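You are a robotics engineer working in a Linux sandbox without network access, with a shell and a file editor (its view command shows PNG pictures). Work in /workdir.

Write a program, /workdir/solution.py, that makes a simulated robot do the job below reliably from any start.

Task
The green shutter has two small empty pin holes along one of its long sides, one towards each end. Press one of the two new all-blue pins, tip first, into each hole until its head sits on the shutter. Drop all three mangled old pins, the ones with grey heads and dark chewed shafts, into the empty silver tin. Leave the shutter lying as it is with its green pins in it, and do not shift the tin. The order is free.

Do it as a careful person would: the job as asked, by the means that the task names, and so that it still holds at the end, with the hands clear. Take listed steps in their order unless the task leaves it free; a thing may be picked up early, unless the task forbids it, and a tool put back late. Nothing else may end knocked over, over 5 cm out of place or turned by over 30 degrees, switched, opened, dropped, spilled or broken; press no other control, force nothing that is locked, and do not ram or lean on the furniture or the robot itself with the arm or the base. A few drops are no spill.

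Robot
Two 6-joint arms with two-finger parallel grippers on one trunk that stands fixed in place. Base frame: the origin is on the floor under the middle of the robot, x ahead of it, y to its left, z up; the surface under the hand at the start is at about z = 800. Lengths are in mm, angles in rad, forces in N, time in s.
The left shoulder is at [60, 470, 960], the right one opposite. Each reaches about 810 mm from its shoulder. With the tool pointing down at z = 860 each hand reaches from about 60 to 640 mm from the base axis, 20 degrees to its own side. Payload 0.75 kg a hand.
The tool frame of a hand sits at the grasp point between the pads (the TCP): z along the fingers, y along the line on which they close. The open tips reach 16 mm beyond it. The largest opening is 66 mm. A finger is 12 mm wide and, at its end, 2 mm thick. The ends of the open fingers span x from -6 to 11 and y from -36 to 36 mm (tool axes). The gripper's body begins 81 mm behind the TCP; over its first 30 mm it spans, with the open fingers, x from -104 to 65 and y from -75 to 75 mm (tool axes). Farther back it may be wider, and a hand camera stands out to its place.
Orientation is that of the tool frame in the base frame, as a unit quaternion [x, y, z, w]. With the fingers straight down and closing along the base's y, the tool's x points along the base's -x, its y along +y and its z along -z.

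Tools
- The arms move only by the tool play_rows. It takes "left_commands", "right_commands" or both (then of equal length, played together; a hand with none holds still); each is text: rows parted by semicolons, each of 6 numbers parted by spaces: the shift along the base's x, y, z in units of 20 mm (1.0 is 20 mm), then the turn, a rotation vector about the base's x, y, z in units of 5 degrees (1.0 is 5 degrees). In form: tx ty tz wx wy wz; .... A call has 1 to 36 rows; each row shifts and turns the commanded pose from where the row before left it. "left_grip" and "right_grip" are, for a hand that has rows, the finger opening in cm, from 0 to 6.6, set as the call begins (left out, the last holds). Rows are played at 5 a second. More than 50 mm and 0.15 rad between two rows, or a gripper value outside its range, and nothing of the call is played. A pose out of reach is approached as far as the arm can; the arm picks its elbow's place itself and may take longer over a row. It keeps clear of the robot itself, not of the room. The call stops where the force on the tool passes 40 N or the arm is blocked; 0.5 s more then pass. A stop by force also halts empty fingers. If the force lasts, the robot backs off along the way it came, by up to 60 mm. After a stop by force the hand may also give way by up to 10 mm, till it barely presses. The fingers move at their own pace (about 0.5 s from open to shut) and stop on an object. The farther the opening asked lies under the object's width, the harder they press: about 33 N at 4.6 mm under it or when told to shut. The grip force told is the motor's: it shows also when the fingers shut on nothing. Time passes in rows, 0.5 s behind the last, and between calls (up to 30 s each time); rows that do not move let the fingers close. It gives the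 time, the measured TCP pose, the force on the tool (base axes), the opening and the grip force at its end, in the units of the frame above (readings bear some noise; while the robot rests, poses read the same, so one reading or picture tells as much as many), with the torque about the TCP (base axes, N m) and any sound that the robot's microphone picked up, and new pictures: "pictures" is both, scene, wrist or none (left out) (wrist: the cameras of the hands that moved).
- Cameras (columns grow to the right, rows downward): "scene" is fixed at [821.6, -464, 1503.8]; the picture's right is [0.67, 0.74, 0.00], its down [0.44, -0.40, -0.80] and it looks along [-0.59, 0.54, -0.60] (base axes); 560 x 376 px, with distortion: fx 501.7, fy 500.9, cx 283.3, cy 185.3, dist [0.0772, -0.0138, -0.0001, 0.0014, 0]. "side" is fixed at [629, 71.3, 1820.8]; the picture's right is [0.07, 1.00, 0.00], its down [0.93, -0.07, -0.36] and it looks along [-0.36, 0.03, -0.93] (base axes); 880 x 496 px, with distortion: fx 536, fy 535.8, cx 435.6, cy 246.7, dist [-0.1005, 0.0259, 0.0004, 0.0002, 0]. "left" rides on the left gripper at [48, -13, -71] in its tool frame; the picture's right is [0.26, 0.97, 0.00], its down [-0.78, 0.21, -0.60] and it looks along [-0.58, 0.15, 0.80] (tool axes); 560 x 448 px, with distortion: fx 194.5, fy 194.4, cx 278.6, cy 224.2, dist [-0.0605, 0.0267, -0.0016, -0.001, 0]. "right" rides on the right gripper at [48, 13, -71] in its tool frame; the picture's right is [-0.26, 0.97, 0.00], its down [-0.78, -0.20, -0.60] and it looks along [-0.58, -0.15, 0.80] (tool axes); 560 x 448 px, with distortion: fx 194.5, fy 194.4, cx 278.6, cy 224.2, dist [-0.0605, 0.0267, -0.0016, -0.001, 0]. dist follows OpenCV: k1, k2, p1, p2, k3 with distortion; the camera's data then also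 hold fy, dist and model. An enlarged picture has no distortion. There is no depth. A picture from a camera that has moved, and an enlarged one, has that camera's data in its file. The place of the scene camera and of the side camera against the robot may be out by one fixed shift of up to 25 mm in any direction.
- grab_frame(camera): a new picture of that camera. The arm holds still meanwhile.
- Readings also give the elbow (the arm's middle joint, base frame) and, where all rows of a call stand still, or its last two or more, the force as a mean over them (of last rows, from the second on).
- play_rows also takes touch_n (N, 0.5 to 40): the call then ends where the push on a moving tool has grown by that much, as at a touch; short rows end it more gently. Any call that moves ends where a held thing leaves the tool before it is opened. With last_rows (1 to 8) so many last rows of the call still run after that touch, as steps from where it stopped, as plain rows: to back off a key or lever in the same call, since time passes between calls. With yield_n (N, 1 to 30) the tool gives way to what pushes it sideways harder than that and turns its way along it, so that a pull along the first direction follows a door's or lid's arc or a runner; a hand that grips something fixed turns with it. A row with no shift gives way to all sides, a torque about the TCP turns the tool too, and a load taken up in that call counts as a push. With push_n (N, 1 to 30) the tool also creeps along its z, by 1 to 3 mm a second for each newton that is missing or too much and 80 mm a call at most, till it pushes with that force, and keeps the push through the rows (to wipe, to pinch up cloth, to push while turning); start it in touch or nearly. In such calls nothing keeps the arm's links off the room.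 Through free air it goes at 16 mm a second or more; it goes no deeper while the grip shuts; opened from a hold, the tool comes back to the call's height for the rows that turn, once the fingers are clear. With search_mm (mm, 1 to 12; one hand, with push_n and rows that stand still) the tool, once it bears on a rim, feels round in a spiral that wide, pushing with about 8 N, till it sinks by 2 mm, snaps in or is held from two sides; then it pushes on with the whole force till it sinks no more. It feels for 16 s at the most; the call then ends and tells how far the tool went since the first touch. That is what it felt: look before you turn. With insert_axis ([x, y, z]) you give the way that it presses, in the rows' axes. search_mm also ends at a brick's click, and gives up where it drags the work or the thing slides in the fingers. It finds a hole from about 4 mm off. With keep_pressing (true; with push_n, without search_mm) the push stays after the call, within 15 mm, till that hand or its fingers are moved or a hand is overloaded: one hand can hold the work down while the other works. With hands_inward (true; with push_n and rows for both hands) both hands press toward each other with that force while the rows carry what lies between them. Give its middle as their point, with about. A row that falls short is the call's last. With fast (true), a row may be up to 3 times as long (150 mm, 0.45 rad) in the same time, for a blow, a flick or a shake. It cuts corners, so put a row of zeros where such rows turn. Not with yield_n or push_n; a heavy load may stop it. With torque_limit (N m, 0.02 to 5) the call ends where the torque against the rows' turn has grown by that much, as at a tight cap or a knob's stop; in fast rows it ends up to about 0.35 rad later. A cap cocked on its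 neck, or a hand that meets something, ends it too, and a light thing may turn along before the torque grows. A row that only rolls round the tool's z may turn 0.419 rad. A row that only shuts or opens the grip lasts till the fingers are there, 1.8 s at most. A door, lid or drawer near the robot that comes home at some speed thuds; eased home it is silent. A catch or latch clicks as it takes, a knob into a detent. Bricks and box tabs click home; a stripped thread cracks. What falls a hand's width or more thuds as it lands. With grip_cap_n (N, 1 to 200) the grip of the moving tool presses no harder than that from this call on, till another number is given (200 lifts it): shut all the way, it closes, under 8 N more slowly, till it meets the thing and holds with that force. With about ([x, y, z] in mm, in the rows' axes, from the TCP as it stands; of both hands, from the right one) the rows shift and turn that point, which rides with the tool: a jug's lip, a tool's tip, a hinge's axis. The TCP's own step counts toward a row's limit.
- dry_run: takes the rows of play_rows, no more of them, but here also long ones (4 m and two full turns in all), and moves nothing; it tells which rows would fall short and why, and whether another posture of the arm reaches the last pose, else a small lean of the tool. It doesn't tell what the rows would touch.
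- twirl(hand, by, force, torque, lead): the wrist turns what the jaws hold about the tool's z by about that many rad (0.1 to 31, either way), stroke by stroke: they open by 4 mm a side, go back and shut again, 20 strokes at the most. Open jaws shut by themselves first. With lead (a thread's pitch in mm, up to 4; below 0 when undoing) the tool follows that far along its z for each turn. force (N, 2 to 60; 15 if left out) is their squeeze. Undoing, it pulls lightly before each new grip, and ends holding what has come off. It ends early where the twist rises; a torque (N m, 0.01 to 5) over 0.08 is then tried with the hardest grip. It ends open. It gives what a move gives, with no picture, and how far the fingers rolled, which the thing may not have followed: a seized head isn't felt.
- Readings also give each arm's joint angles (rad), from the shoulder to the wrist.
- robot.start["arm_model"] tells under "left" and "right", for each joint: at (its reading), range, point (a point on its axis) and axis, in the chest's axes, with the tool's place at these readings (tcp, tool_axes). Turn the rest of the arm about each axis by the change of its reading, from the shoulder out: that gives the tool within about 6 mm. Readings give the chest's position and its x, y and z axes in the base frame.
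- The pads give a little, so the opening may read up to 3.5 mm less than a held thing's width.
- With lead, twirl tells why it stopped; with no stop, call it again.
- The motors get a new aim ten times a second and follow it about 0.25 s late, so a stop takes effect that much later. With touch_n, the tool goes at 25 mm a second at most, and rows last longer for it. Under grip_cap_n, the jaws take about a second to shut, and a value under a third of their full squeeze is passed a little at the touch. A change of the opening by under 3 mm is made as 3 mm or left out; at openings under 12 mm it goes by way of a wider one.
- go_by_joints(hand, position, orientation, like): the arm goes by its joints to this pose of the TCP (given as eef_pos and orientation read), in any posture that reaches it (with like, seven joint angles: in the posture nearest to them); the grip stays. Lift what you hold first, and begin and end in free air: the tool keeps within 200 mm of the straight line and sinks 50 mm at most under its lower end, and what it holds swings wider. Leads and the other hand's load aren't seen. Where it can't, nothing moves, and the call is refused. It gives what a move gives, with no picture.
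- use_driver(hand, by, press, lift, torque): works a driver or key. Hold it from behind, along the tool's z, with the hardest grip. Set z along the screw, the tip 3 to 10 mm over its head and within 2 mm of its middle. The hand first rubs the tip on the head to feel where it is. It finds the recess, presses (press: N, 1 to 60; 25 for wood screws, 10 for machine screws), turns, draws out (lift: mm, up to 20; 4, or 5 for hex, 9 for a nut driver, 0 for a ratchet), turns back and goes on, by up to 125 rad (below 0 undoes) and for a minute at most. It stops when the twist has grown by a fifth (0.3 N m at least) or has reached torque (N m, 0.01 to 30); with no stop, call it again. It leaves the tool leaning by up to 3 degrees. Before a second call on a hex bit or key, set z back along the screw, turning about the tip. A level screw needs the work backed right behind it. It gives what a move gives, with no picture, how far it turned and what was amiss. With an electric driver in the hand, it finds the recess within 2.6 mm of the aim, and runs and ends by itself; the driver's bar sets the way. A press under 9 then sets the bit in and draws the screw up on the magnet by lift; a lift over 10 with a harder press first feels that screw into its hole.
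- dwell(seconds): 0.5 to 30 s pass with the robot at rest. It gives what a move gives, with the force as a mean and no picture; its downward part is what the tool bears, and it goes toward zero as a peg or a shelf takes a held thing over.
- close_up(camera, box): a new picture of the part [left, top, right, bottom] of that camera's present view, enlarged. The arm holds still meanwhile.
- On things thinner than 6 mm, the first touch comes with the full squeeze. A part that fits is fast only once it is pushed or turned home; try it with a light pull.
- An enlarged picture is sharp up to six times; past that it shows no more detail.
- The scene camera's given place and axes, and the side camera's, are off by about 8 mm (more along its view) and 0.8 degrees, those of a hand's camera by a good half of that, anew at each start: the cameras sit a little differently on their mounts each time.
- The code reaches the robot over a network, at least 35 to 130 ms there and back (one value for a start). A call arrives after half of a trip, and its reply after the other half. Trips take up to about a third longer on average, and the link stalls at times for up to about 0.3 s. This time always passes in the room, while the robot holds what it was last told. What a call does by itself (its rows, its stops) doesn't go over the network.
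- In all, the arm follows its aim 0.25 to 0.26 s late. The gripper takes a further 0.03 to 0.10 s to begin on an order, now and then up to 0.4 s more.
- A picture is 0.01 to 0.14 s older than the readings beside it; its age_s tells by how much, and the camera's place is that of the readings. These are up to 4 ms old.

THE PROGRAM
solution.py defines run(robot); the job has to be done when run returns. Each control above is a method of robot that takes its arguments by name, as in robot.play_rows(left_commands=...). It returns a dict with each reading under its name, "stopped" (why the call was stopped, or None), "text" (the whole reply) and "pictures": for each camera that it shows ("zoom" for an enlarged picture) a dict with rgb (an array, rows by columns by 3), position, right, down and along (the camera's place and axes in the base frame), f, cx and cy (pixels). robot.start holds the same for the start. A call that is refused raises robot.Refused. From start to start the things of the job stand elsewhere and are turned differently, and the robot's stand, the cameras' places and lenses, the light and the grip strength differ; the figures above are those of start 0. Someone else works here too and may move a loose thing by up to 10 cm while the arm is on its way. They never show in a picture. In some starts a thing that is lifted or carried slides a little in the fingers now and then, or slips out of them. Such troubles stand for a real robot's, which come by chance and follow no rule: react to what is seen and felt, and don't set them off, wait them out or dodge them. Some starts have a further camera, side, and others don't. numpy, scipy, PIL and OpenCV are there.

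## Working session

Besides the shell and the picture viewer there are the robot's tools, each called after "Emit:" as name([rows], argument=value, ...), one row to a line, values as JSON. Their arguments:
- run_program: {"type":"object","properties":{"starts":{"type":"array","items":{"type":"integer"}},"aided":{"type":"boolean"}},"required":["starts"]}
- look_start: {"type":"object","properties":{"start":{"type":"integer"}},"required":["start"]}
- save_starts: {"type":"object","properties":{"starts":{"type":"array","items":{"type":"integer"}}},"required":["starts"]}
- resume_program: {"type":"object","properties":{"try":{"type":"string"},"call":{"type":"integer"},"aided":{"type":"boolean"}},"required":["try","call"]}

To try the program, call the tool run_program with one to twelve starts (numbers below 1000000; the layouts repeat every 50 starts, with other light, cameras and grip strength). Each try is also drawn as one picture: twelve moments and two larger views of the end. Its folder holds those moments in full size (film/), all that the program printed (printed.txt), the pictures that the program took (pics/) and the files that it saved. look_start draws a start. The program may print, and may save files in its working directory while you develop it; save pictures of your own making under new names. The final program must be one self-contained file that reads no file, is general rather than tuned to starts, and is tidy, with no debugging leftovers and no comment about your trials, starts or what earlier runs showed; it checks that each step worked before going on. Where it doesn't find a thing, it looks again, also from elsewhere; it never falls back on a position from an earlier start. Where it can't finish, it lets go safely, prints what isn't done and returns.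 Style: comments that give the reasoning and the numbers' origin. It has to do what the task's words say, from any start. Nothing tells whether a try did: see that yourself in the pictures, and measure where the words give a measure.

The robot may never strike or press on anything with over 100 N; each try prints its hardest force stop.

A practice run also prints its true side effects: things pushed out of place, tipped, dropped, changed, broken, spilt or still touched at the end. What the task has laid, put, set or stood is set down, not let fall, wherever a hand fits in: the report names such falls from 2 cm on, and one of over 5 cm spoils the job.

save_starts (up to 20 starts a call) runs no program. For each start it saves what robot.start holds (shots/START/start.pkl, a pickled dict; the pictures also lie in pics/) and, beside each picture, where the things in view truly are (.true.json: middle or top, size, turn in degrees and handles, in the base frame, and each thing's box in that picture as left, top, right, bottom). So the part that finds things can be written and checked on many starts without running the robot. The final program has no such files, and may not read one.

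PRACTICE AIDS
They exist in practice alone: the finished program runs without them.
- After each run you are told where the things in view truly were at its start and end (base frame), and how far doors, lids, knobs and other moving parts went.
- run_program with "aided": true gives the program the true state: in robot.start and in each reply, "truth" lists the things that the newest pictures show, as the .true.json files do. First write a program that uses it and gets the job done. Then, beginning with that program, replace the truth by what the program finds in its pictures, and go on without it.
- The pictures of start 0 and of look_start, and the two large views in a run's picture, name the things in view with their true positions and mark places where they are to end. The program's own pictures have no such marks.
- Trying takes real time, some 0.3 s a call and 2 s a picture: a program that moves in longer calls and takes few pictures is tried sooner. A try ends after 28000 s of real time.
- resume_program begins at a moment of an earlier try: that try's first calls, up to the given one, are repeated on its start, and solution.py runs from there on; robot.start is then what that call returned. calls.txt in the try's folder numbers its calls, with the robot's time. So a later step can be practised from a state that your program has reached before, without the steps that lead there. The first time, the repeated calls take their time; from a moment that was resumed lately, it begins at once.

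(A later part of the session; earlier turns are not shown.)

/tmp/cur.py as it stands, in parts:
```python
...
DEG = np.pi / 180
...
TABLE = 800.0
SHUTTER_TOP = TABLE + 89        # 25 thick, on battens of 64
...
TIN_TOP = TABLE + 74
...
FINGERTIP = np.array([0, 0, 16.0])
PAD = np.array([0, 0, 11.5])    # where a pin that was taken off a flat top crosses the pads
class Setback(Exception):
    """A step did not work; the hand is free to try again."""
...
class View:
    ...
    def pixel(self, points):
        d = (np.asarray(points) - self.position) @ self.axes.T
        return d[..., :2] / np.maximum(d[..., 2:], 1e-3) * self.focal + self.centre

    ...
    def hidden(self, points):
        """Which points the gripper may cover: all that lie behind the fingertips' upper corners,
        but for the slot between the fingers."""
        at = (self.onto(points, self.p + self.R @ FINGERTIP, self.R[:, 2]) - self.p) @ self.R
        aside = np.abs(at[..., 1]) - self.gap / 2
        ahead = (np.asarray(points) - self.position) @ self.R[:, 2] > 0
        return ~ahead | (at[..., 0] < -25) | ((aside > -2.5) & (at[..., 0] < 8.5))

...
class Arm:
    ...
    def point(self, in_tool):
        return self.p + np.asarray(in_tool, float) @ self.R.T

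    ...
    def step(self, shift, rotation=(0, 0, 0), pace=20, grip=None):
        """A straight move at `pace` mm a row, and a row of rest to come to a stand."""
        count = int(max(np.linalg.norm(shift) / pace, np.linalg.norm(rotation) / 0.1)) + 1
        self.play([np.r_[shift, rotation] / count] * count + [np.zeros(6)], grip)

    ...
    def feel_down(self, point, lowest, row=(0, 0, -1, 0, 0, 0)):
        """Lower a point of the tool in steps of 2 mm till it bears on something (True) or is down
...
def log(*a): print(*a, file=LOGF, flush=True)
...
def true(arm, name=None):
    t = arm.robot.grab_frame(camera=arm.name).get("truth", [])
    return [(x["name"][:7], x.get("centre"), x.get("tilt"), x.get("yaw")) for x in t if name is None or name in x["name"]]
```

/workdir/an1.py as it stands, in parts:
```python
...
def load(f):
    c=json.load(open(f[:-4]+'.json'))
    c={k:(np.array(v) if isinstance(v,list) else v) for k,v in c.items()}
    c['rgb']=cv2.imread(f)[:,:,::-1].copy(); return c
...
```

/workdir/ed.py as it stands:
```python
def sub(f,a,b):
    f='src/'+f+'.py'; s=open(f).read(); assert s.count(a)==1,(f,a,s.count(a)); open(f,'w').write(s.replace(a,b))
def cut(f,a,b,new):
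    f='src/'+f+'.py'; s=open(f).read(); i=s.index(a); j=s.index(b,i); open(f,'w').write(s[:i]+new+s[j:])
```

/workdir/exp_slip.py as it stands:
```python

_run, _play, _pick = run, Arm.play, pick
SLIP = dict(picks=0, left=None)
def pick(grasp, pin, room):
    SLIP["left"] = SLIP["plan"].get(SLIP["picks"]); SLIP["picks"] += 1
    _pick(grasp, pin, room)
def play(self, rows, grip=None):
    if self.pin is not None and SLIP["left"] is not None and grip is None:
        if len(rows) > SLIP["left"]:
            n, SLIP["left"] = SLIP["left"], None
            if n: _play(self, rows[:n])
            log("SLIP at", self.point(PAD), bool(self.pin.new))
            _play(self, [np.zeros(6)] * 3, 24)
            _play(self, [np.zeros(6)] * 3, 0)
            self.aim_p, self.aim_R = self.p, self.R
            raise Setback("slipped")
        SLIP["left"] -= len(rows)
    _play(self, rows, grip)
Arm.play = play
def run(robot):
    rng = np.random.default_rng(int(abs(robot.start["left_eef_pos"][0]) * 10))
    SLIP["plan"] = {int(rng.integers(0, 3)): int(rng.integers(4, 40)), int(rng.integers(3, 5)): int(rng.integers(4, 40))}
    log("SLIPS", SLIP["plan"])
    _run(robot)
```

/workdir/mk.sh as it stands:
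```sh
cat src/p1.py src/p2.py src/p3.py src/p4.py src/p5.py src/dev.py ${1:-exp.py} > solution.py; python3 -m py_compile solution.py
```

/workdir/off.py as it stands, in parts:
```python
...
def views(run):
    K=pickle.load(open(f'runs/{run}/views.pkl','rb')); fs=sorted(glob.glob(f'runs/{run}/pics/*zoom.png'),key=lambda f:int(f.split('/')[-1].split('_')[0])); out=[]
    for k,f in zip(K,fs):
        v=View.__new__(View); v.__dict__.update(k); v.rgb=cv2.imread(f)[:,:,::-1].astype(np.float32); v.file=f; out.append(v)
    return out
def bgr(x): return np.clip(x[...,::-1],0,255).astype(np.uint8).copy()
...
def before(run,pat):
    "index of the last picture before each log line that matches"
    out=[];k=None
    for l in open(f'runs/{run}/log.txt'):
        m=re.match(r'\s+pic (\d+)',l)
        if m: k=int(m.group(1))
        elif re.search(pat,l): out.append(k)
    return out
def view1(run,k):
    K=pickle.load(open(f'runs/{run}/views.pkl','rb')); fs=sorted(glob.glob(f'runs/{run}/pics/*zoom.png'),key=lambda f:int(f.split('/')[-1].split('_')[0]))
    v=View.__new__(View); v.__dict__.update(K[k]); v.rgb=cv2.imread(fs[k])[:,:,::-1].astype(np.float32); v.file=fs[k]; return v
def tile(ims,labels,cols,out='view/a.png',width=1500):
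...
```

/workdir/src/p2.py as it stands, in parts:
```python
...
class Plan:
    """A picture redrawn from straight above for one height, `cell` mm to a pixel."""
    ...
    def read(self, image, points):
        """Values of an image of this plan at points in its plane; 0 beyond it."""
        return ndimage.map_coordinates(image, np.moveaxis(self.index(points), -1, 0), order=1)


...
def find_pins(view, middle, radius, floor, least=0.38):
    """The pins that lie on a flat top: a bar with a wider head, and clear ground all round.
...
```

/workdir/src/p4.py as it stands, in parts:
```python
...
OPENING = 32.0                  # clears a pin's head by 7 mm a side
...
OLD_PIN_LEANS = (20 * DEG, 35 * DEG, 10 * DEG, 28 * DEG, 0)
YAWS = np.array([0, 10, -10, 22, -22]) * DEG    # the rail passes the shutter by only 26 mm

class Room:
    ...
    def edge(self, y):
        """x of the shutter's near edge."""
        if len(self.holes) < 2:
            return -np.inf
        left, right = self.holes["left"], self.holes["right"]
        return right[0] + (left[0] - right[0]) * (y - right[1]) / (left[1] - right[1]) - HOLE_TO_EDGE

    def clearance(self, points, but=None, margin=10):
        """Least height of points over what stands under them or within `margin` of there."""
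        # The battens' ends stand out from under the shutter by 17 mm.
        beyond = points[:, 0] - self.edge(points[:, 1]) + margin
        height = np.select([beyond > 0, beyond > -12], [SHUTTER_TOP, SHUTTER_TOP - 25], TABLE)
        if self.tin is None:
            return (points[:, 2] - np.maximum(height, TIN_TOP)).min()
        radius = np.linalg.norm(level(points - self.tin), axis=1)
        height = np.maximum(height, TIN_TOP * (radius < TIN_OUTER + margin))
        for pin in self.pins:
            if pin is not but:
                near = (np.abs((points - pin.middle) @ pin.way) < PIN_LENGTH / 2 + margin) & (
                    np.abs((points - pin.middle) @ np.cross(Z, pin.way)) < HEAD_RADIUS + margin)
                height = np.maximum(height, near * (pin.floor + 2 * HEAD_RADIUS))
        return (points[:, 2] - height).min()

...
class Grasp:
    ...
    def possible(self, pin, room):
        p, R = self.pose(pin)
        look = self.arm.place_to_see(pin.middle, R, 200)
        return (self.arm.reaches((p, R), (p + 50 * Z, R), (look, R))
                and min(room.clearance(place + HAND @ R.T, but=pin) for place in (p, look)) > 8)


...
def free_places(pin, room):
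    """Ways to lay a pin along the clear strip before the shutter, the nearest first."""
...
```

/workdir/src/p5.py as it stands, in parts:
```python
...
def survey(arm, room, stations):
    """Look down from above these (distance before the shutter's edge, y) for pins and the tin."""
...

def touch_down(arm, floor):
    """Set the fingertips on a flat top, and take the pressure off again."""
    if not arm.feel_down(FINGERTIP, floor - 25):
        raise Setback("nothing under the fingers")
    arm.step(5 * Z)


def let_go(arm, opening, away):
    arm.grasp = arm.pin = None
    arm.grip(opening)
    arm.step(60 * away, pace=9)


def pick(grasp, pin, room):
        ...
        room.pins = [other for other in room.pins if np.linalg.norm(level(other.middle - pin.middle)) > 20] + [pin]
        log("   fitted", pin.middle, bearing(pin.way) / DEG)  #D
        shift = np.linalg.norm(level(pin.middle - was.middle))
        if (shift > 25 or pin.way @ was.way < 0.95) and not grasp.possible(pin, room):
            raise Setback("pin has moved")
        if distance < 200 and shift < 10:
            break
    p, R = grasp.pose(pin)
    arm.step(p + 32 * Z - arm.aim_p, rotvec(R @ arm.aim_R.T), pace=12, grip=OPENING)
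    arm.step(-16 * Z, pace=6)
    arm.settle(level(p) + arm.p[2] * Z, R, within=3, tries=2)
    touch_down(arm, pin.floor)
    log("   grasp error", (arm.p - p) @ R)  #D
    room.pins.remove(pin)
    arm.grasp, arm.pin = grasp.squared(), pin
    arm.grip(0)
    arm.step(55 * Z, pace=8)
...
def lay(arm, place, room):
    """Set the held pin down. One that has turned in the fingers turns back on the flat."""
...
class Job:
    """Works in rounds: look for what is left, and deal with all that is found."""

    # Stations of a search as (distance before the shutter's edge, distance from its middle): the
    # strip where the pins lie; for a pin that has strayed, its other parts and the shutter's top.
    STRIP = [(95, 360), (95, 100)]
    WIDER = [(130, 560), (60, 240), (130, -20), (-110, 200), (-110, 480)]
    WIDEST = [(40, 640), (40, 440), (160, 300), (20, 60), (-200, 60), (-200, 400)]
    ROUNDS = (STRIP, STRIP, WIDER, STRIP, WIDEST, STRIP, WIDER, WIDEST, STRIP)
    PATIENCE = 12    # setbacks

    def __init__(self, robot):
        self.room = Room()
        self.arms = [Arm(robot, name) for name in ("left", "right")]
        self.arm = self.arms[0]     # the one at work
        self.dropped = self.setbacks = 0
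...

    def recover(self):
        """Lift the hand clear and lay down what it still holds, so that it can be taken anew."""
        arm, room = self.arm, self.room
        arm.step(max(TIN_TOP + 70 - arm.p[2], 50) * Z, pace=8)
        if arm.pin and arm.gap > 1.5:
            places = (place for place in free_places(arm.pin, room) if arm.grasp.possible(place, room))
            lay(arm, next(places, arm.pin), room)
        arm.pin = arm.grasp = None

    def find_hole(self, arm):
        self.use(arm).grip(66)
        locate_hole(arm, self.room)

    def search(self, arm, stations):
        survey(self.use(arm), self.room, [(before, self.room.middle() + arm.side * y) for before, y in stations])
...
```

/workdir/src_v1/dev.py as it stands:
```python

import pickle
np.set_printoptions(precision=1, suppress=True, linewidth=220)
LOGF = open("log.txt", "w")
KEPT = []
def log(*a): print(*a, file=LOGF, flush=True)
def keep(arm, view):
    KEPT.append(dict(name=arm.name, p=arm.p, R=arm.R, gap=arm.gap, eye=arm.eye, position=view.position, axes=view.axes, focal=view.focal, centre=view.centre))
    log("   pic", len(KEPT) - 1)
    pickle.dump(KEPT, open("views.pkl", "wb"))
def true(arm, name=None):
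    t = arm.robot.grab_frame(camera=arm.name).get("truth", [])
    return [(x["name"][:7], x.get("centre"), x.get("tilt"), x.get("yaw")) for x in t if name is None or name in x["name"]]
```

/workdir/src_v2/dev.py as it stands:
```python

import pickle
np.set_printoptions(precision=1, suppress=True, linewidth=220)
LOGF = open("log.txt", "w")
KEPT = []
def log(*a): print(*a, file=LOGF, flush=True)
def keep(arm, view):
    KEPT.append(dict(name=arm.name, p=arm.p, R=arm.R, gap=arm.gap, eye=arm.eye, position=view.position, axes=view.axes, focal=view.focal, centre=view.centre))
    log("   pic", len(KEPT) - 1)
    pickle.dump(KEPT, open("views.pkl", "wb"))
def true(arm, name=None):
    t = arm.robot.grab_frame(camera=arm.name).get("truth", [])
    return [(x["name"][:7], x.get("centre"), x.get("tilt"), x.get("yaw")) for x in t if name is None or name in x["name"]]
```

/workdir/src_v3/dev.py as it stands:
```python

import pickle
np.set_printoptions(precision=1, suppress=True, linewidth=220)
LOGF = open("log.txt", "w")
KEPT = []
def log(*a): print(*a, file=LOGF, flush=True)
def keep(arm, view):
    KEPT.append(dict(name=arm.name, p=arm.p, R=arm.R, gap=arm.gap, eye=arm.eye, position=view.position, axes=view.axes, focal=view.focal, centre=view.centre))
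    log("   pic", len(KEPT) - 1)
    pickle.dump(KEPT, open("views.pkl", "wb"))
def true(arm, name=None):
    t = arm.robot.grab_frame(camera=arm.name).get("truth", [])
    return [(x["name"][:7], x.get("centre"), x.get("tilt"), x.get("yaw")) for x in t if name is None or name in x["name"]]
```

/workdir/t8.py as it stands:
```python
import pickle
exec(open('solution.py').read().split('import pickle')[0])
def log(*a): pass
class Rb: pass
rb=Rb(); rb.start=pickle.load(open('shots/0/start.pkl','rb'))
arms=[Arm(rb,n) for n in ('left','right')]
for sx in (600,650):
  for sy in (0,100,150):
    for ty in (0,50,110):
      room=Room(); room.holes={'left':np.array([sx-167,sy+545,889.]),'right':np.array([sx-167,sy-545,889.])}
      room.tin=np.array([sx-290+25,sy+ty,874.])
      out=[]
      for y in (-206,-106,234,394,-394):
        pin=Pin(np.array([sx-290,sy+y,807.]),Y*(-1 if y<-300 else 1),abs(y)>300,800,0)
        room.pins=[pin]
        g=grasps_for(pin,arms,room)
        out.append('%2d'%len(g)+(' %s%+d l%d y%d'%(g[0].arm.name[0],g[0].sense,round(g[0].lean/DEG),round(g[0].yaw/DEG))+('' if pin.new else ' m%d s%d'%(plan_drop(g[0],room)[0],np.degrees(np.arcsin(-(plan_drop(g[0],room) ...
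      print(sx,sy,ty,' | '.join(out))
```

```bash
cd /workdir && cat > t11.py <<'E'
import re,glob,numpy as np
np.set_printoptions(precision=1,suppress=True,linewidth=200)
def P(l):
    m=re.match(r'([lr]) t\S+ n\d+ is \[(.*?)\] lag \[(.*?)\] \[(.*?)\] F \[(.*?)\] gap (\S+)',l)
    return m and (m.group(1),np.array(m.group(2).split(),float),np.array(m.group(3).split(),float),np.array(m.group(5).split(),float),float(m.group(6)))
import sys
rows=[]
for f in sorted(sum([glob.glob('runs/%s_*/log.txt'%r) for r in sys.argv[1:]],[])):
    L=open(f).read().splitlines()
    for i,l in enumerate(L):
        if 'grasp error' in l:
            a,b,c=P(L[i-2]),P(L[i-1]),P(L[i+1])
            rows.append((np.linalg.norm((c[1]-b[1])[:2]),f[5:-8],a[0],a[1][1],a[3][2],b[3][2],b[1][2]-a[1][2],c[1]-b[1],a[4],b[4],c[4],a[2][2]))
rows.sort(key=lambda r:-r[0])
for r in rows[:14]: print('%.1f %s %s y%.0f F %.0f -> %.0f dz %.1f shift %s gap %.1f %.1f %.1f lag %.0f'%r)
A=np.array([[r[0],r[4],r[5],r[6]] for r in rows]); print(len(A),np.percentile(A,[5,25,50,75,95],axis=0))
for lo,hi in((-20,-4),(-4,0),(0,3),(3,6),(6,30)):
    k=(A[:,2]>=lo)&(A[:,2]<hi)
    if k.any(): print(lo,hi,k.sum(),'shift',np.percentile(A[k,0],[50,90,100]),'dz',np.percentile(A[k,3],[10,50,90,100]))
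E
python3 t11.py 023 024 025; sed -n 176,198p runs/025_start28/log.txt | cut -c1-170
```

```text
6.3 025_start28 l y388 F 26 -> 4 dz -0.2 shift [-6.3 -0.2 -0.5] gap 33.2 31.6 6.0 lag -10
6.1 024_start24 l y338 F 20 -> 3 dz 0.0 shift [-6.1 -0.3 -0.3] gap 32.4 32.0 5.6 lag -8
4.2 023_start16 l y342 F 20 -> 0 dz 0.0 shift [-4.2  0.3 -0.2] gap 32.4 31.4 5.8 lag -8
3.8 025_start54 l y259 F 14 -> 5 dz 0.0 shift [-3.5  1.6 -0.3] gap 31.9 31.5 5.7 lag -5
3.6 025_start28 l y535 F 24 -> 8 dz -0.1 shift [-3.5  0.7 -0.5] gap 33.0 31.8 6.8 lag -34
3.5 025_start50 l y279 F 16 -> 6 dz 0.0 shift [-3.4  0.6 -0.3] gap 32.2 32.0 5.7 lag -9
3.4 023_start7 r y-63 F 12 -> 4 dz 0.0 shift [-3.4  0.5 -0.1] gap 32.4 32.2 5.8 lag -10
3.4 023_start16 r y-3 F 16 -> 8 dz 0.1 shift [-3.3  0.6  0. ] gap 32.4 32.4 5.8 lag -11
3.3 025_start28 l y546 F 17 -> 6 dz 0.1 shift [-3.1 -1.2 -0.3] gap 32.6 31.8 6.8 lag -3
2.8 024_start22 l y289 F 18 -> -0 dz -0.2 shift [-2.8  0.2  0. ] gap 32.6 31.6 5.4 lag -11
2.6 023_start7 l y426 F 20 -> 0 dz 0.2 shift [-2.3  1.3 -0.3] gap 32.6 31.2 6.7 lag -12
2.6 024_start20 l y285 F 21 -> 5 dz -0.1 shift [-2.6  0.4 -0.8] gap 32.6 32.0 5.8 lag -12
2.5 025_start54 l y521 F 14 -> -3 dz -0.1 shift [-2.2 -1.2 -0.2] gap 31.9 31.2 6.8 lag -5
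2.3 024_start21 l y335 F 23 -> 5 dz 0.0 shift [-2.3 -0.3 -0.2] gap 33.0 32.0 5.7 lag -10
148 [[ 0.2 11.7 -0.8 -0.2]
 [ 0.4 13.1  2.8  0. ]
 [ 0.7 14.6  4.5  0. ]
 [ 1.3 16.9  6.2  0.1]
 [ 3.3 21.2  8.3  0.2]]
-20 -4 1 shift [1.7 1.7 1.7] dz [0.1 0.1 0.1 0.1]
-4 0 10 shift [1.3 2.5 2.8] dz [-0.2 -0.   0.3  0.3]
0 3 30 shift [0.9 1.8 4.2] dz [-0.   0.1  0.2  0.4]
3 6 65 shift [0.5 2.2 6.3] dz [-0.1  0.   0.2  0.3]
6 30 42 shift [0.6 1.8 3.6] dz [0.  0.  0.1 0.3]
l t189.0 n4 is [315.6 526.8 868.5] lag [ -3.3   8.  -30.3] [-2.7 -1.5 -0.5] F [ 2.  -2.5  7.5] gap 32.0  
l t190.0 n2 is [309.2 535.1 861.8] lag [ -0.2   7.8 -23.6] [-3.4 -2.9 -0.4] F [12.4 -4.9 -7.7] gap 32.0  
l t191.0 n2 is [310.3 535.5 867.3] lag [  1.9   7.1 -22.4] [-3.3 -3.2 -0.5] F [ 6.8 -3.8 -9. ] gap 32.0  
l t192.2 n3 is [310.8 535.5 867.3] lag [  1.4   7.1 -24.4] [-3.2 -3.  -0.6] F [ 2.7 -2.8 -4.9] gap 32.0  
l t193.4 n3 is [312.1 535.  867.3] lag [  0.1   7.6 -26.4] [-3.  -2.6 -0.7] F [ 1.8 -3.  -0.9] gap 32.0  
l t194.6 n3 is [313.1 535.1 867.1] lag [ -0.9   7.5 -28.2] [-3.  -2.1 -0.7] F [ 1.8 -2.2  2.5] gap 32.0  
l t195.7 n3 is [314.6 534.7 866.8] lag [ -2.4   7.9 -29.9] [-2.9 -1.6 -0.6] F [ 2.4 -1.7  6. ] gap 32.0  
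l t196.9 n3 is [315.1 534.7 865.3] lag [ -2.9   7.9 -30.4] [-2.7 -1.4 -0.7] F [ 1.  -2.4  7.7] gap 32.0  
l t198.1 n3 is [314.6 534.8 864. ] lag [ -2.4   7.8 -31.1] [-2.7 -1.3 -0.8] F [ 1.2 -0.7  7. ] gap 32.0  
l t199.3 n3 is [314.8 534.8 862.1] lag [ -2.6   7.8 -31.2] [-2.8 -1.4 -0.8] F [-0.4 -0.2  6.6] gap 32.0  
l t200.5 n3 is [314.5 534.9 860.4] lag [ -2.3   7.7 -31.5] [-2.7 -1.3 -0.8] F [2.  0.2 6.8] gap 32.0  
l t201.7 n3 is [314.5 535.  858.3] lag [ -2.3   7.6 -31.4] [-2.9 -1.5 -0.9] F [1.1 0.  7.4] gap 32.0  
l t202.8 n3 is [315.4 534.7 856.5] lag [ -3.2   7.9 -31.6] [-2.7 -1.3 -0.7] F [ 0.7 -1.7  7.7] gap 32.0  
l t204.0 n3 is [315.5 534.6 853.8] lag [ -3.3   8.  -30.9] [-2.7 -1.4 -0.7] F [ 1.7 -2.1  7.4] gap 32.0  
l t205.2 n3 is [314.7 534.8 852. ] lag [ -2.5   7.8 -31.1] [-2.8 -1.4 -0.8] F [ 2.7 -0.1  8.3] gap 32.0  
l t206.4 n3 is [314.8 534.7 849.2] lag [ -2.6   7.9 -30.3] [-2.9 -1.5 -0.9] F [ 1.4 -0.3  7.3] gap 32.0  
l t207.6 n3 is [315.  534.9 847.9] lag [ -2.8   7.7 -31. ] [-2.9 -1.5 -0.9] F [ 0.8 -1.1  6.8] gap 32.0  
l t208.8 n3 is [314.2 535.1 846.1] lag [ -2.    7.5 -31.2] [-2.8 -1.5 -0.9] F [0.8 0.2 7.6] gap 32.0  
l t209.9 n3 is [315.  534.7 843.5] lag [ -2.8   7.9 -30.6] [-2.8 -1.3 -0.6] F [ 1.8 -1.9  7.2] gap 32.0  
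l t211.1 n3 is [315.1 535.  842. ] lag [ -2.9   7.6 -31.1] [-2.7 -1.3 -0.7] F [ 1.5 -1.8  7.9] gap 32.0  
l t212.3 n3 is [314.6 534.9 840.3] lag [ -2.4   7.7 -31.4] [-2.8 -1.4 -0.8] F [ 1.7 -0.7  7.6] gap 32.0  
l t213.5 n3 is [314.5 535.  837.5] lag [ -2.3   7.6 -30.6] [-2.8 -1.4 -0.6] F [ 0.9 -1.5  6. ] gap 32.0  
l t214.7 n3 is [314.7 535.  836.2] lag [ -2.5   7.6 -31.3] [-2.9 -1.5 -0.7] F [ 0.5 -2.   7.3] gap 32.0  
```

```bash
cd /workdir && sed -n 158,176p runs/025_start28/log.txt | cut -c1-170; cat > t12.py <<'E'
import re,glob,numpy as np,sys
exec(open('t11.py').read().split('import sys')[0])
for f in sorted(sum([glob.glob('runs/%s_*/log.txt'%r) for r in sys.argv[1:]],[])):
    L=open(f).read().splitlines(); prev={}; out=[]
    for i,l in enumerate(L):
        a=P(l)
        if a:
            big=np.linalg.norm(a[2])>25 and abs(a[3][2])<15
            if big and not prev.get(a[0]): out.append('%d:%s %s lag %s'%(i,a[0],a[1].round(),a[2].round()))
            prev[a[0]]=big
    print(f[5:-8],' | '.join(out).replace('  ',' ').replace('.',''))
E
python3 t12.py 024 025
```

```text
l t165.0 n4 is [311.4 -42.6 812.9] lag [-0.9 -2.5 -3.1] [-1.   0.4 -0.3] F [ 4.7 -5.2 10.2] gap 6.0  
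l t167.0 n7 is [307.2 -36.3 837.5] lag [ 3.3 -8.8 27.3] [-3.8 -1.2 -0.2] F [-0.4  1.2 -9.7] gap 5.8  
SLIP at [306.9 -39.5 826.5] False
l t168.4 n3 is [307.7 -37.3 840.8] lag [ 2.8 -7.8 24. ] [-3.7 -1.1 -0.2] F [ 3.4 -5.4 -7.5] gap 23.8  
l t169.8 n3 is [308.1 -37.6 841.3] lag [ 2.4 -7.5 23.5] [-3.7 -1.1 -0.2] F [ 2.6 -4.1 -7.6] gap 0.0  
SETBACK slipped
l t173.2 n14 is [308.8 -41.2 940.5] lag [-0.7  3.6  3.5] [-0.1 -0.1  0. ] F [ 0.2 -1.3 -9. ] gap 0.0  
PIN [314.7 546.6 807. ] True left 1 35.0 0.0
l t181.0 n36 is [323.  389.3 921. ] lag [ -0.7   8.5 -21.5] [-3.1 -3.8 -1.3] F [11.4 -9.9 -2.3] gap 0.0  
l t183.7 n11 is [325.3 445.4 916.5] lag [ -1.2   8.5 -22.7] [-3.4 -2.8 -0.8] F [10.8 -7.9 -3.1] gap 0.0  
   pic 26
   pin [313.7 545.6 808. ] 88 score 0.68 blue 1.17 ground 0.07
   fitted [312.8 541.1 814.7] 88.39649055428764
l t185.5 n5 is [326.  462.6 887.9] lag [ -2.5   9.5 -30.5] [-2.7 -1.5 -0.3] F [ 0.5 -2.2  6.3] gap 0.0  
   pic 27
   pin [313.8 546.1 808. ] 88 score 0.68 blue 1.17 ground 0.08
   fitted [312.6 542.4 812.7] 88.10844692648165
l t187.6 n7 is [312.8 526.  877.8] lag [ -0.5   8.8 -23.6] [-3.  -2.9 -0.8] F [11.  -4.9 -5.1] gap 32.0  
l t189.0 n4 is [315.6 526.8 868.5] lag [ -3.3   8.  -30.3] [-2.7 -1.5 -0.5] F [ 2.  -2.5  7.5] gap 32.0  
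024_start17 152:r [313 106 942] lag [ 2 5 24] | 192:r [316 110 946] lag [ 1 5 26]
024_start18 141:r [296 88 934] lag [ 0 4 25] | 181:r [295 87 938] lag [ 2 4 25]
024_start19 137:r [303 122 926] lag [ 1 4 28] | 175:r [303 123 927] lag [ 2 3 29]
024_start20 138:r [308 116 933] lag [ 2 3 31] | 177:r [303 114 936] lag [ 2 3 29]
024_start21 183:r [326 155 926] lag [ 3 4 30]
024_start22 133:r [326 127 929] lag [ 2 4 32] | 169:r [325 124 927] lag [ 1 4 29]
024_start23 154:r [325 61 940] lag [ 1 4 25] | 195:r [328 67 944] lag [ 1 4 25]
024_start24 145:r [294 171 920] lag [ 3 4 33] | 191:r [297 171 923] lag [ 4 4 31]
024_start25 145:r [311 138 939] lag [-0 4 31]
024_start26 158:r [293 204 931] lag [-0 3 38]
025_start27 
025_start28 158:l [307 -36 838] lag [ 3 -9 27] | 170:l [326 463 888] lag [ -2 10 -30] | 178:l [311 536 867] lag [ 1  7 -24] | 209:l [315 535 817] lag [ -3  8 -29] | 412:l [299 -34 842] lag [ 4 -9 33]
025_start29 160:l [307 -96 837] lag [ 3 -7 25]
025_start50 
025_start51 
025_start52 119:l [303 44 850] lag [ 4 -6 25] | 170:r [324 159 947] lag [ 3 2 26] | 415:l [ 541 682 1060] lag [-1 -2 49]
025_start53 141:r [310 -46 892] lag [ -2 -4 -28] | 160:r [310 -97 837] lag [ -1 -4 -25] | 183:r [324 144 945] lag [ -2 -5 -26] | 197:r [ 308 -277 858] lag [ -1 -6 -28] | 202:r [ 306 -283 852] lag [ -1 -4 -25] | 226:r [ 307 -282 815] lag [ -2 -6 -29] | 240:r [ 441 -458 970] lag [ -2 -4 -30] | 273:r [ 444 -460 966] lag [ -2 -5 -25] | 311:r [ 426 -445 950] lag [ -2 -6 -25] | 341:r [ 460 -457 1061] lag [ -1 -6 -26] | 355:r [ 436 -446 925] lag [ -2 -5 -26] | 440:r [ 329 -273 1084] lag [ -1 -3 -26]
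025_start54 134:r [310 137 938] lag [ 0 3 30] | 168:r [307 135 938] lag [ 0 5 30]
```

```bash
cd /workdir && cat > t10.py <<'E'
from off import *
run='025_start52'
ks=before(run,'^ROOM')
print(ks)
K=pickle.load(open(f'runs/{run}/views.pkl','rb'))
ims=[];labs=[]
for k in range(ks[2]+1,ks[5]+1):
    v=view1(run,k)
    uv=v.pixel(np.array([448,704,894.]))
    if np.all(uv>30) and np.all(uv<np.array(v.rgb.shape[1::-1])-30) and not v.hidden(np.array([448,704,894.])):
        P=Plan(v,np.array([448,704,897.]),90,cell=0.6)
        pins=find_pins(v,np.array([448,704,897.]),100,SHUTTER_TOP,least=0.1)
        ims.append(bgr(P.rgb)); labs.append('%d %.0f %d'%(k,np.linalg.norm(v.position-[448,704,894]),len(pins)))
print(len(ims))
tile(ims[:12],labs[:12],4)
E
python3 t10.py
```

```text
[17, 65, 91, 113, 143, 165, 191, 221, 243]
17
```

View /workdir/view/a.png

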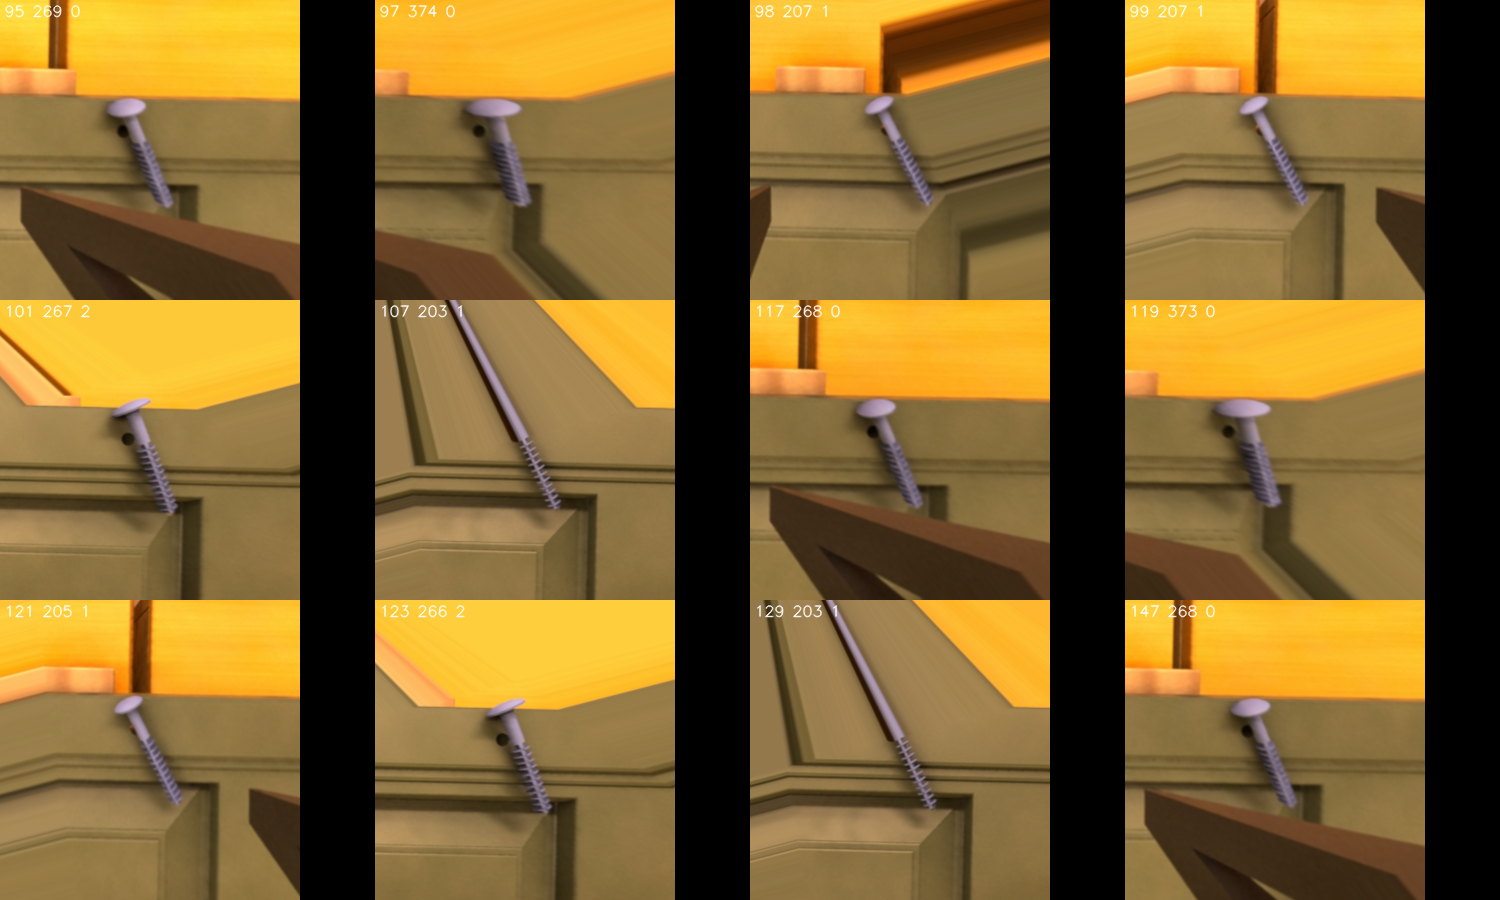

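```bash
cd /workdir && cat > t10.py <<'E'
from off import *
run='025_start52'
ks=before(run,'^ROOM')
import builtins
def log(*a): msgs.append(' '.join(map(str,a)))
import off; 
ims=[];labs=[]
for k in list(range(98,102))+list(range(ks[2]+15,ks[3]+1))+list(range(ks[3]+15,ks[4]+1)):
    v=view1(run,k); msgs=[]; off.log=log
    uv=v.pixel(np.array([448,704,894.]))
    inside=np.all(uv>0) and np.all(uv<np.array(v.rgb.shape[1::-1]))
    if inside:
        pins=find_pins(v,np.array([448,704,897.]),100,SHUTTER_TOP,least=0.1)
        P=Plan(v,np.array([448,704,897.]),90,cell=0.6)
        ims.append(bgr(P.rgb*(0.5+0.5*P.seen[...,None]))); labs.append(k)
    print(k,v.position,inside,msgs)
tile(ims[:10],labs[:10],5)
E
python3 t10.py
```

```text
98 [ 395.6  667.  1090.9] True ['   pin [454. 708. 897.] 28 score 0.64 blue 1.17 ground 0.64']
99 [ 395.6  667.  1090.9] True ['   pin [453. 707. 897.] 24 score 0.63 blue 1.15 ground 0.65', '   pin [383. 701. 897.] 176 score 0.14 blue 0.22 ground 0.20']
100 [ 495.8  528.8 1089.9] False []
101 [ 495.8  528.8 1089.9] True ['   pin [455. 703. 897.] 20 score 0.54 blue 1.08 ground 0.66', '   pin [480. 632. 897.] -92 score 0.11 blue 0.49 ground 0.59']
106 [ 498.2  667.2 1087.2] False []
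107 [ 498.2  667.2 1087.2] True ['   pin [478. 682. 897.] -88 score 0.14 blue 0.52 ground 0.60']
108 [ 287.   513.4 1081.2] False []
109 [ 287.   513.4 1081.2] False []
110 [ 282.7  253.8 1082.9] False []
111 [ 282.7  253.8 1082.9] False []
112 [ 282.8 -211.3 1134.5] False []
113 [ 282.8 -211.3 1134.5] False []
128 [ 497.4  669.  1087.4] False []
129 [ 497.4  669.  1087.4] True ['   pin [478. 684. 897.] -88 score 0.17 blue 0.52 ground 0.60']
130 [ 341.4  795.9 1070.5] True []
131 [ 341.4  795.9 1070.5] False []
132 [ 341.7  595.8 1076.7] False []
133 [ 341.7  595.8 1076.7] True []
134 [ 221.4  453.2 1083.9] False []
135 [ 221.4  453.2 1083.9] False []
136 [ 357.4  215.6 1083.4] False []
137 [ 357.4  215.6 1083.4] False []
138 [ 335.3 -490.6 1136.1] False []
139 [ 335.3 -490.6 1136.1] False []
140 [ 336.8 -291.3 1135. ] False []
141 [ 336.8 -291.3 1135. ] False []
142 [ 217.3 -152.  1133.5] False []
143 [ 217.3 -152.  1133.5] False []
```

```bash
cd /workdir && python3 - <<'E'
from ed import *
cut('p5','def touch_down','def let_go','''def touch_down(arm, floor):
    """Set the fingertips on a flat top and take the pressure off again, as a finger that bears
    on it would stick and drag the hand. Friction keeps the arm down till the force reads about -8 N."""
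    if not arm.feel_down(FINGERTIP, floor - 25):
        raise Setback("nothing under the fingers")
    height = arm.p[2]
    for rise in (5, 2.5, 2.5, 2.5, 2.5):
        arm.step(rise * Z)
        if arm.force[2] < -2 or arm.p[2] > height + 0.3:
            return


''')
sub('p5','pace=12, grip=OPENING)','pace=12, grip=OPENING + 10 * abs(grasp.yaw))')
sub('p4','''YAWS = np.array([0, 10, -10, 22, -22]) * DEG    # the rail passes the shutter by only 26 mm''',
'''YAWS = np.array([0, 10, -10, 22, -22, 34, -34, 46, -46]) * DEG  # turn the rail off the shutter''')
sub('p4','''        # The battens' ends stand out from under the shutter by 17 mm.
        beyond = points[:, 0] - self.edge(points[:, 1]) + margin
        height = np.select([beyond > 0, beyond > -12], [SHUTTER_TOP, SHUTTER_TOP - 25], TABLE)
''','''        beyond = points[:, 0] - self.edge(points[:, 1]) + margin
        # The battens stand out from under the shutter by 17 mm, between 20 and 70 mm inside the holes.
        at_batten = sum(np.abs(points[:, 1] - hole[1] + 45 * np.sign(hole[1])) < 25 + margin
                        for hole in self.holes.values())
        height = np.select([beyond > 0, (beyond > -12) & (at_batten > 0)], [SHUTTER_TOP, SHUTTER_TOP - 25], TABLE)
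''')
cut('p5','    def recover(self):','    def find_hole','''    def recover(self):
        """Lift the hand clear and lay down what it still holds, so that it can be taken anew.
        A pin that has slipped out is looked for right there."""
        arm, room = self.arm, self.room
        arm.step(max(TIN_TOP + 70 - arm.p[2], 50) * Z, pace=8)
        if arm.pin and arm.gap > 1.5:
            places = (place for place in free_places(arm.pin, room) if arm.grasp.possible(place, room))
            lay(arm, next(places, arm.pin), room)
        elif arm.pin:
            arm.pin = arm.grasp = None
            x, y, _ = arm.point(PAD)
            survey(arm, room, [(room.edge(y) - x + back, y) for back in (40, -40)])

''')
sub('p5','''(130, -20), (-110, 200), (-110, 480)]''','''(130, -20), (-40, 200), (-40, 500)]''')
sub('p5','''(20, 60), (-200, 60), (-200, 400)]''','''(20, 60), (-140, 60), (-140, 420)]''')
E
grep -n 'batten' shots/0/pics/*side*.true.json shots/0/*.json 2>/dev/null | head -3; python3 - <<'E'
import glob,json
for f in glob.glob('/workdir/shots/**/*.true.json',recursive=True):
    d=json.load(open(f)); d=d if isinstance(d,list) else d.get('things',d)
    b=[x for x in d if 'batten' in x['name']]
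    if b: print(b[0]); break
E
grep -n -B3 -A4 'ATTEMPT right OK' runs/024_start17/log.txt | cut -c1-120
```

```text
{'name': 'pine batten', 'centre': [600.0, -350.0, 832.0], 'size': [64.0, 410.0, 64.0], 'yaw': -90.0, 'tilt': 0, 'foot_top_z': [800.0, 864.0], 'box': [385, 493, 403, 514]}
348-r t352.1 n3 is [ 430.  -507.6  917.4] lag [  2.3   4.1 -11. ] [-1.2 -0.3 -0.9] F [ 0.3 -3.3  7.2] gap 6.7  
349-r t353.3 n3 is [ 430.1 -507.8  914.8] lag [  2.2   4.3 -10.4] [-1.2 -0.4 -0.9] F [-1.1 -3.1  7.1] gap 6.7  
350-r t354.6 n3 is [ 430.2 -507.9  913.2] lag [  2.1   4.4 -10.8] [-1.1 -0.4 -1. ] F [-2.6 -4.   8.1] gap 6.7  
351:ATTEMPT right OK bias -0.4 miss -0.00 down [-0.4  0.1 -0. ] swept [ 0.7 -0.8 -0.9] up [ 0.3 -0.8 -5.8] end [ -0.7  -
352-r t355.6 n2 is [ 430.2 -507.9  913. ] lag [ 2.1  4.4 -8.6] [-1.2 -0.4 -0.9] F [-1.5 -2.7  5.3] gap 6.7  
353-r t357.2 n4 is [ 429.9 -506.8  912.2] lag [ 2.4  3.3 -7.8] [-1.2 -0.7 -1. ] F [-5.1  1.4  3.3] gap 31.8  
354-r t359.5 n8 is [ 397.1 -536.   941.7] lag [3.9 0.6 2.8] [-2.2 -2.2 -1.1] F [ -0.6   2.7 -10.7] gap 31.8  
355-   skew [1.9 1.3 0. ]
```

```bash
cd /workdir && python3 - <<'E'
from ed import *
sub('p4','''        # The battens stand out from under the shutter by 17 mm, between 20 and 70 mm inside the holes.
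        at_batten = sum(np.abs(points[:, 1] - hole[1] + 45 * np.sign(hole[1])) < 25 + margin''','''        # The battens, 64 mm wide and 45 mm inside the holes, stand out from under the shutter.
        at_batten = sum(np.abs(points[:, 1] - hole[1] + 45 * np.sign(hole[1])) < 32 + margin''')
E
grep -n ' 35[4-7]\.' runs/024_start17/calls.txt; cat > solution.py <<'E'
def run(robot):
    r = robot.play_rows(right_commands="0 0 0 0 0 0;0 0 0 0 0 0;0 0 0 0 0 0;0 0 0 0 0 0", right_grip=0, grip_cap_n=1)
    print(r["right_eef_pos"], r["right_finger_gap"], r["right_gripper_force"])
    r = robot.play_rows(right_commands=";".join(["-0.2 -0.2 0 0 0 0"] * 20))
    print(r["stopped"]); print(r["text"][:900])
    for _ in range(2):
        r = robot.play_rows(right_commands="0 0 0 0 0 0;0 0 0 0 0 0")
        print(r["right_eef_pos"], r["right_finger_gap"], r["right_force"])
E
```

```text
243:243 354.6 s play_rows
244:244 355.6 s play_rows
245:245 357.2 s play_rows
```

Emit:
resume_program(try="024_start17", call=244)

```text
start 17: the program ran to its end; ended at 362 s after 4 calls; force stops 0; side effects: shutter is still touched; picture: runs/026_start17/film.png
truly, at the start (base frame, mm): green shutter middle [600.0, 50.0, 876.0], turned 0.0 degrees; mangled pin middle [311.0, -56.0, 806.0], turned 0.0 degrees; scrap tin middle [317.0, 115.0, 837.0], turned -116.0 degrees; mangled pin middle [309.0, 284.0, 806.0], turned 0.0 degrees; mangled pin middle [310.0, -156.0, 806.0], turned 1.0 degrees; new shutter pin middle [310.0, 444.0, 807.0], turned -179.0 degrees; new shutter pin middle [310.0, -344.0, 807.0], turned 1.0 degrees
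truly, at the end (base frame, mm): green shutter middle [600.0, 50.0, 876.0], turned 0.0 degrees; mangled pin middle [312.0, 114.0, 813.0], turned 76.0 degrees; scrap tin middle [317.0, 115.0, 837.0], turned -116.0 degrees; mangled pin middle [319.0, 122.0, 810.0], turned -152.0 degrees; mangled pin middle [310.0, 111.0, 821.0], turned 142.0 degrees; new shutter pin middle [432.0, -496.0, 856.0], turned -28.0 degrees; pine batten middle [600.0, -450.0, 832.0], turned -90.0 degrees; top oak drawer middle [502.0, -471.0, 702.0], slid to 0.0 (shut 0.0, open 396.0); new shutter pin middle [310.0, 444.0, 807.0], turned -179.0 degrees; second oak drawer middle [502.0, -471.0, 591.0], slid to 0.0 (shut 0.0, open 396.0); old shutter pin middle [767.0, -496.0, 855.0], turned 0.0 degrees; pine batten middle [600.0, 550.0, 832.0], turned -90.0 degrees
truly, parts that move: top oak drawer slides from 0 (shut) to 396 (open) mm: 0 at the start, 0 to 0 on the way, 0 at the end; second oak drawer slides from 0 (shut) to 396 (open) mm: 0 at the start, 0 to 0 on the way, 0 at the end; left cupboard door turns from 0 (shut) to 100 (open) degrees: 0 at the start, 0 to 0 on the way, 0 at the end; right cupboard door turns from 0 (shut) to 100 (open) degrees: 0 at the start, 0 to 0 on the way, 0 at the end
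[430.2, -507.8, 912.5] 7.4 3.2
stopped in row 7 (right hand): the held thing left the tool; the commanded pose is now the measured one
clock: 359.5
left_eef_pos: [260.2, 580.8, 1066.6]
left_orientation: [-0.001, 0.999, -0.038, -0.022]
left_force: [-0.6, -0.4, 0.0]
left_wrist_torque: [0.0, 0.01, 0.0]
left_finger_gap: 25.9
left_gripper_force: 0.0
left_joint angles: [-0.543, -0.379, 0.0, 1.934, 0.042, 1.663, -0.539]
left_elbow: [12.1, 441.1, 1261.2]
right_eef_pos: [408.2, -530.4, 907.3]
right_orientation: [-0.357, 0.838, 0.169, 0.376]
right_force: [0.7, -2.4, 0.3]
right_wrist_torque: [0.11, 0.05, 0.23]
right_finger_gap: 0.0
right_gripper_force: 0.8
right_joint angles: [-0.606, 0.099, 0.0, 2.262, 1.087, 0.997, -2.145]
right_elbow: [133.1, -521.2, 1253.0]
right joints allow a turn about the tool's z of: [5.061, -0.873]
chest position: [0.1, -0.1, 960.0]
chest axes: [[1.0, 0.0, 0.0], [0.0, 1.0, 0.0], [0.0, 0.0, 1.0]]
stopped in row 7 (right hand): the held thing left the tool; the commanded pose is now the measured one
[408.2, -530.4, 907.3] 0.0 [1.5, -2.3, 0.4]
[408.2, -530.3, 907.3] 0.0 [0.7, -2.0, 1.1]
```

```bash
cd /workdir && sed -i '/self.aim_p, self.aim_R = self.p, self.R/d; s/\* 3, 24)/* 3, 30)/' exp_slip.py && sh mk.sh exp_slip.py && python3 t8.py | head -7
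```

```text
600 0 0 10 r+1 l20 y0 m-25 s48 |  7 r+1 l20 y0 m-25 s48 | 10 l+1 l20 y0 m-25 s48 |  2 l+1 l35 y0 |  2 r+1 l35 y0
600 0 50 10 r+1 l20 y0 m-25 s48 |  9 r+1 l20 y0 m-25 s48 | 10 l-1 l20 y0 m-25 s46 |  2 l+1 l35 y0 |  2 r+1 l35 y0
600 0 110  8 r+1 l20 y0 m-30 s53 | 11 r+1 l20 y0 m-30 s53 |  7 l-1 l20 y0 m-25 s46 |  2 l+1 l35 y0 |  2 r+1 l35 y0
600 100 0 11 r+1 l20 y0 m-30 s53 |  5 r+1 l20 y0 m-30 s53 | 10 l+1 l20 y0 m-25 s48 |  2 l+1 l35 y0 |  2 r+1 l35 y0
600 100 50  8 r+1 l10 y0 m-30 s53 |  4 r+1 l10 y0 m-30 s53 | 10 l-1 l20 y0 m-25 s46 |  2 l+1 l35 y0 |  2 r+1 l35 y0
600 100 110  3 l-1 l20 y10 m-25 s46 |  5 l-1 l20 y0 m-25 s46 |  7 l-1 l20 y0 m-25 s46 |  2 l+1 l35 y0 |  2 r+1 l35 y0
600 150 0  9 r+1 l10 y0 m-30 s53 |  5 l-1 l10 y0 m-25 s45 | 10 l+1 l20 y0 m-25 s48 |  2 l+1 l35 y0 |  2 r+1 l35 y0
```

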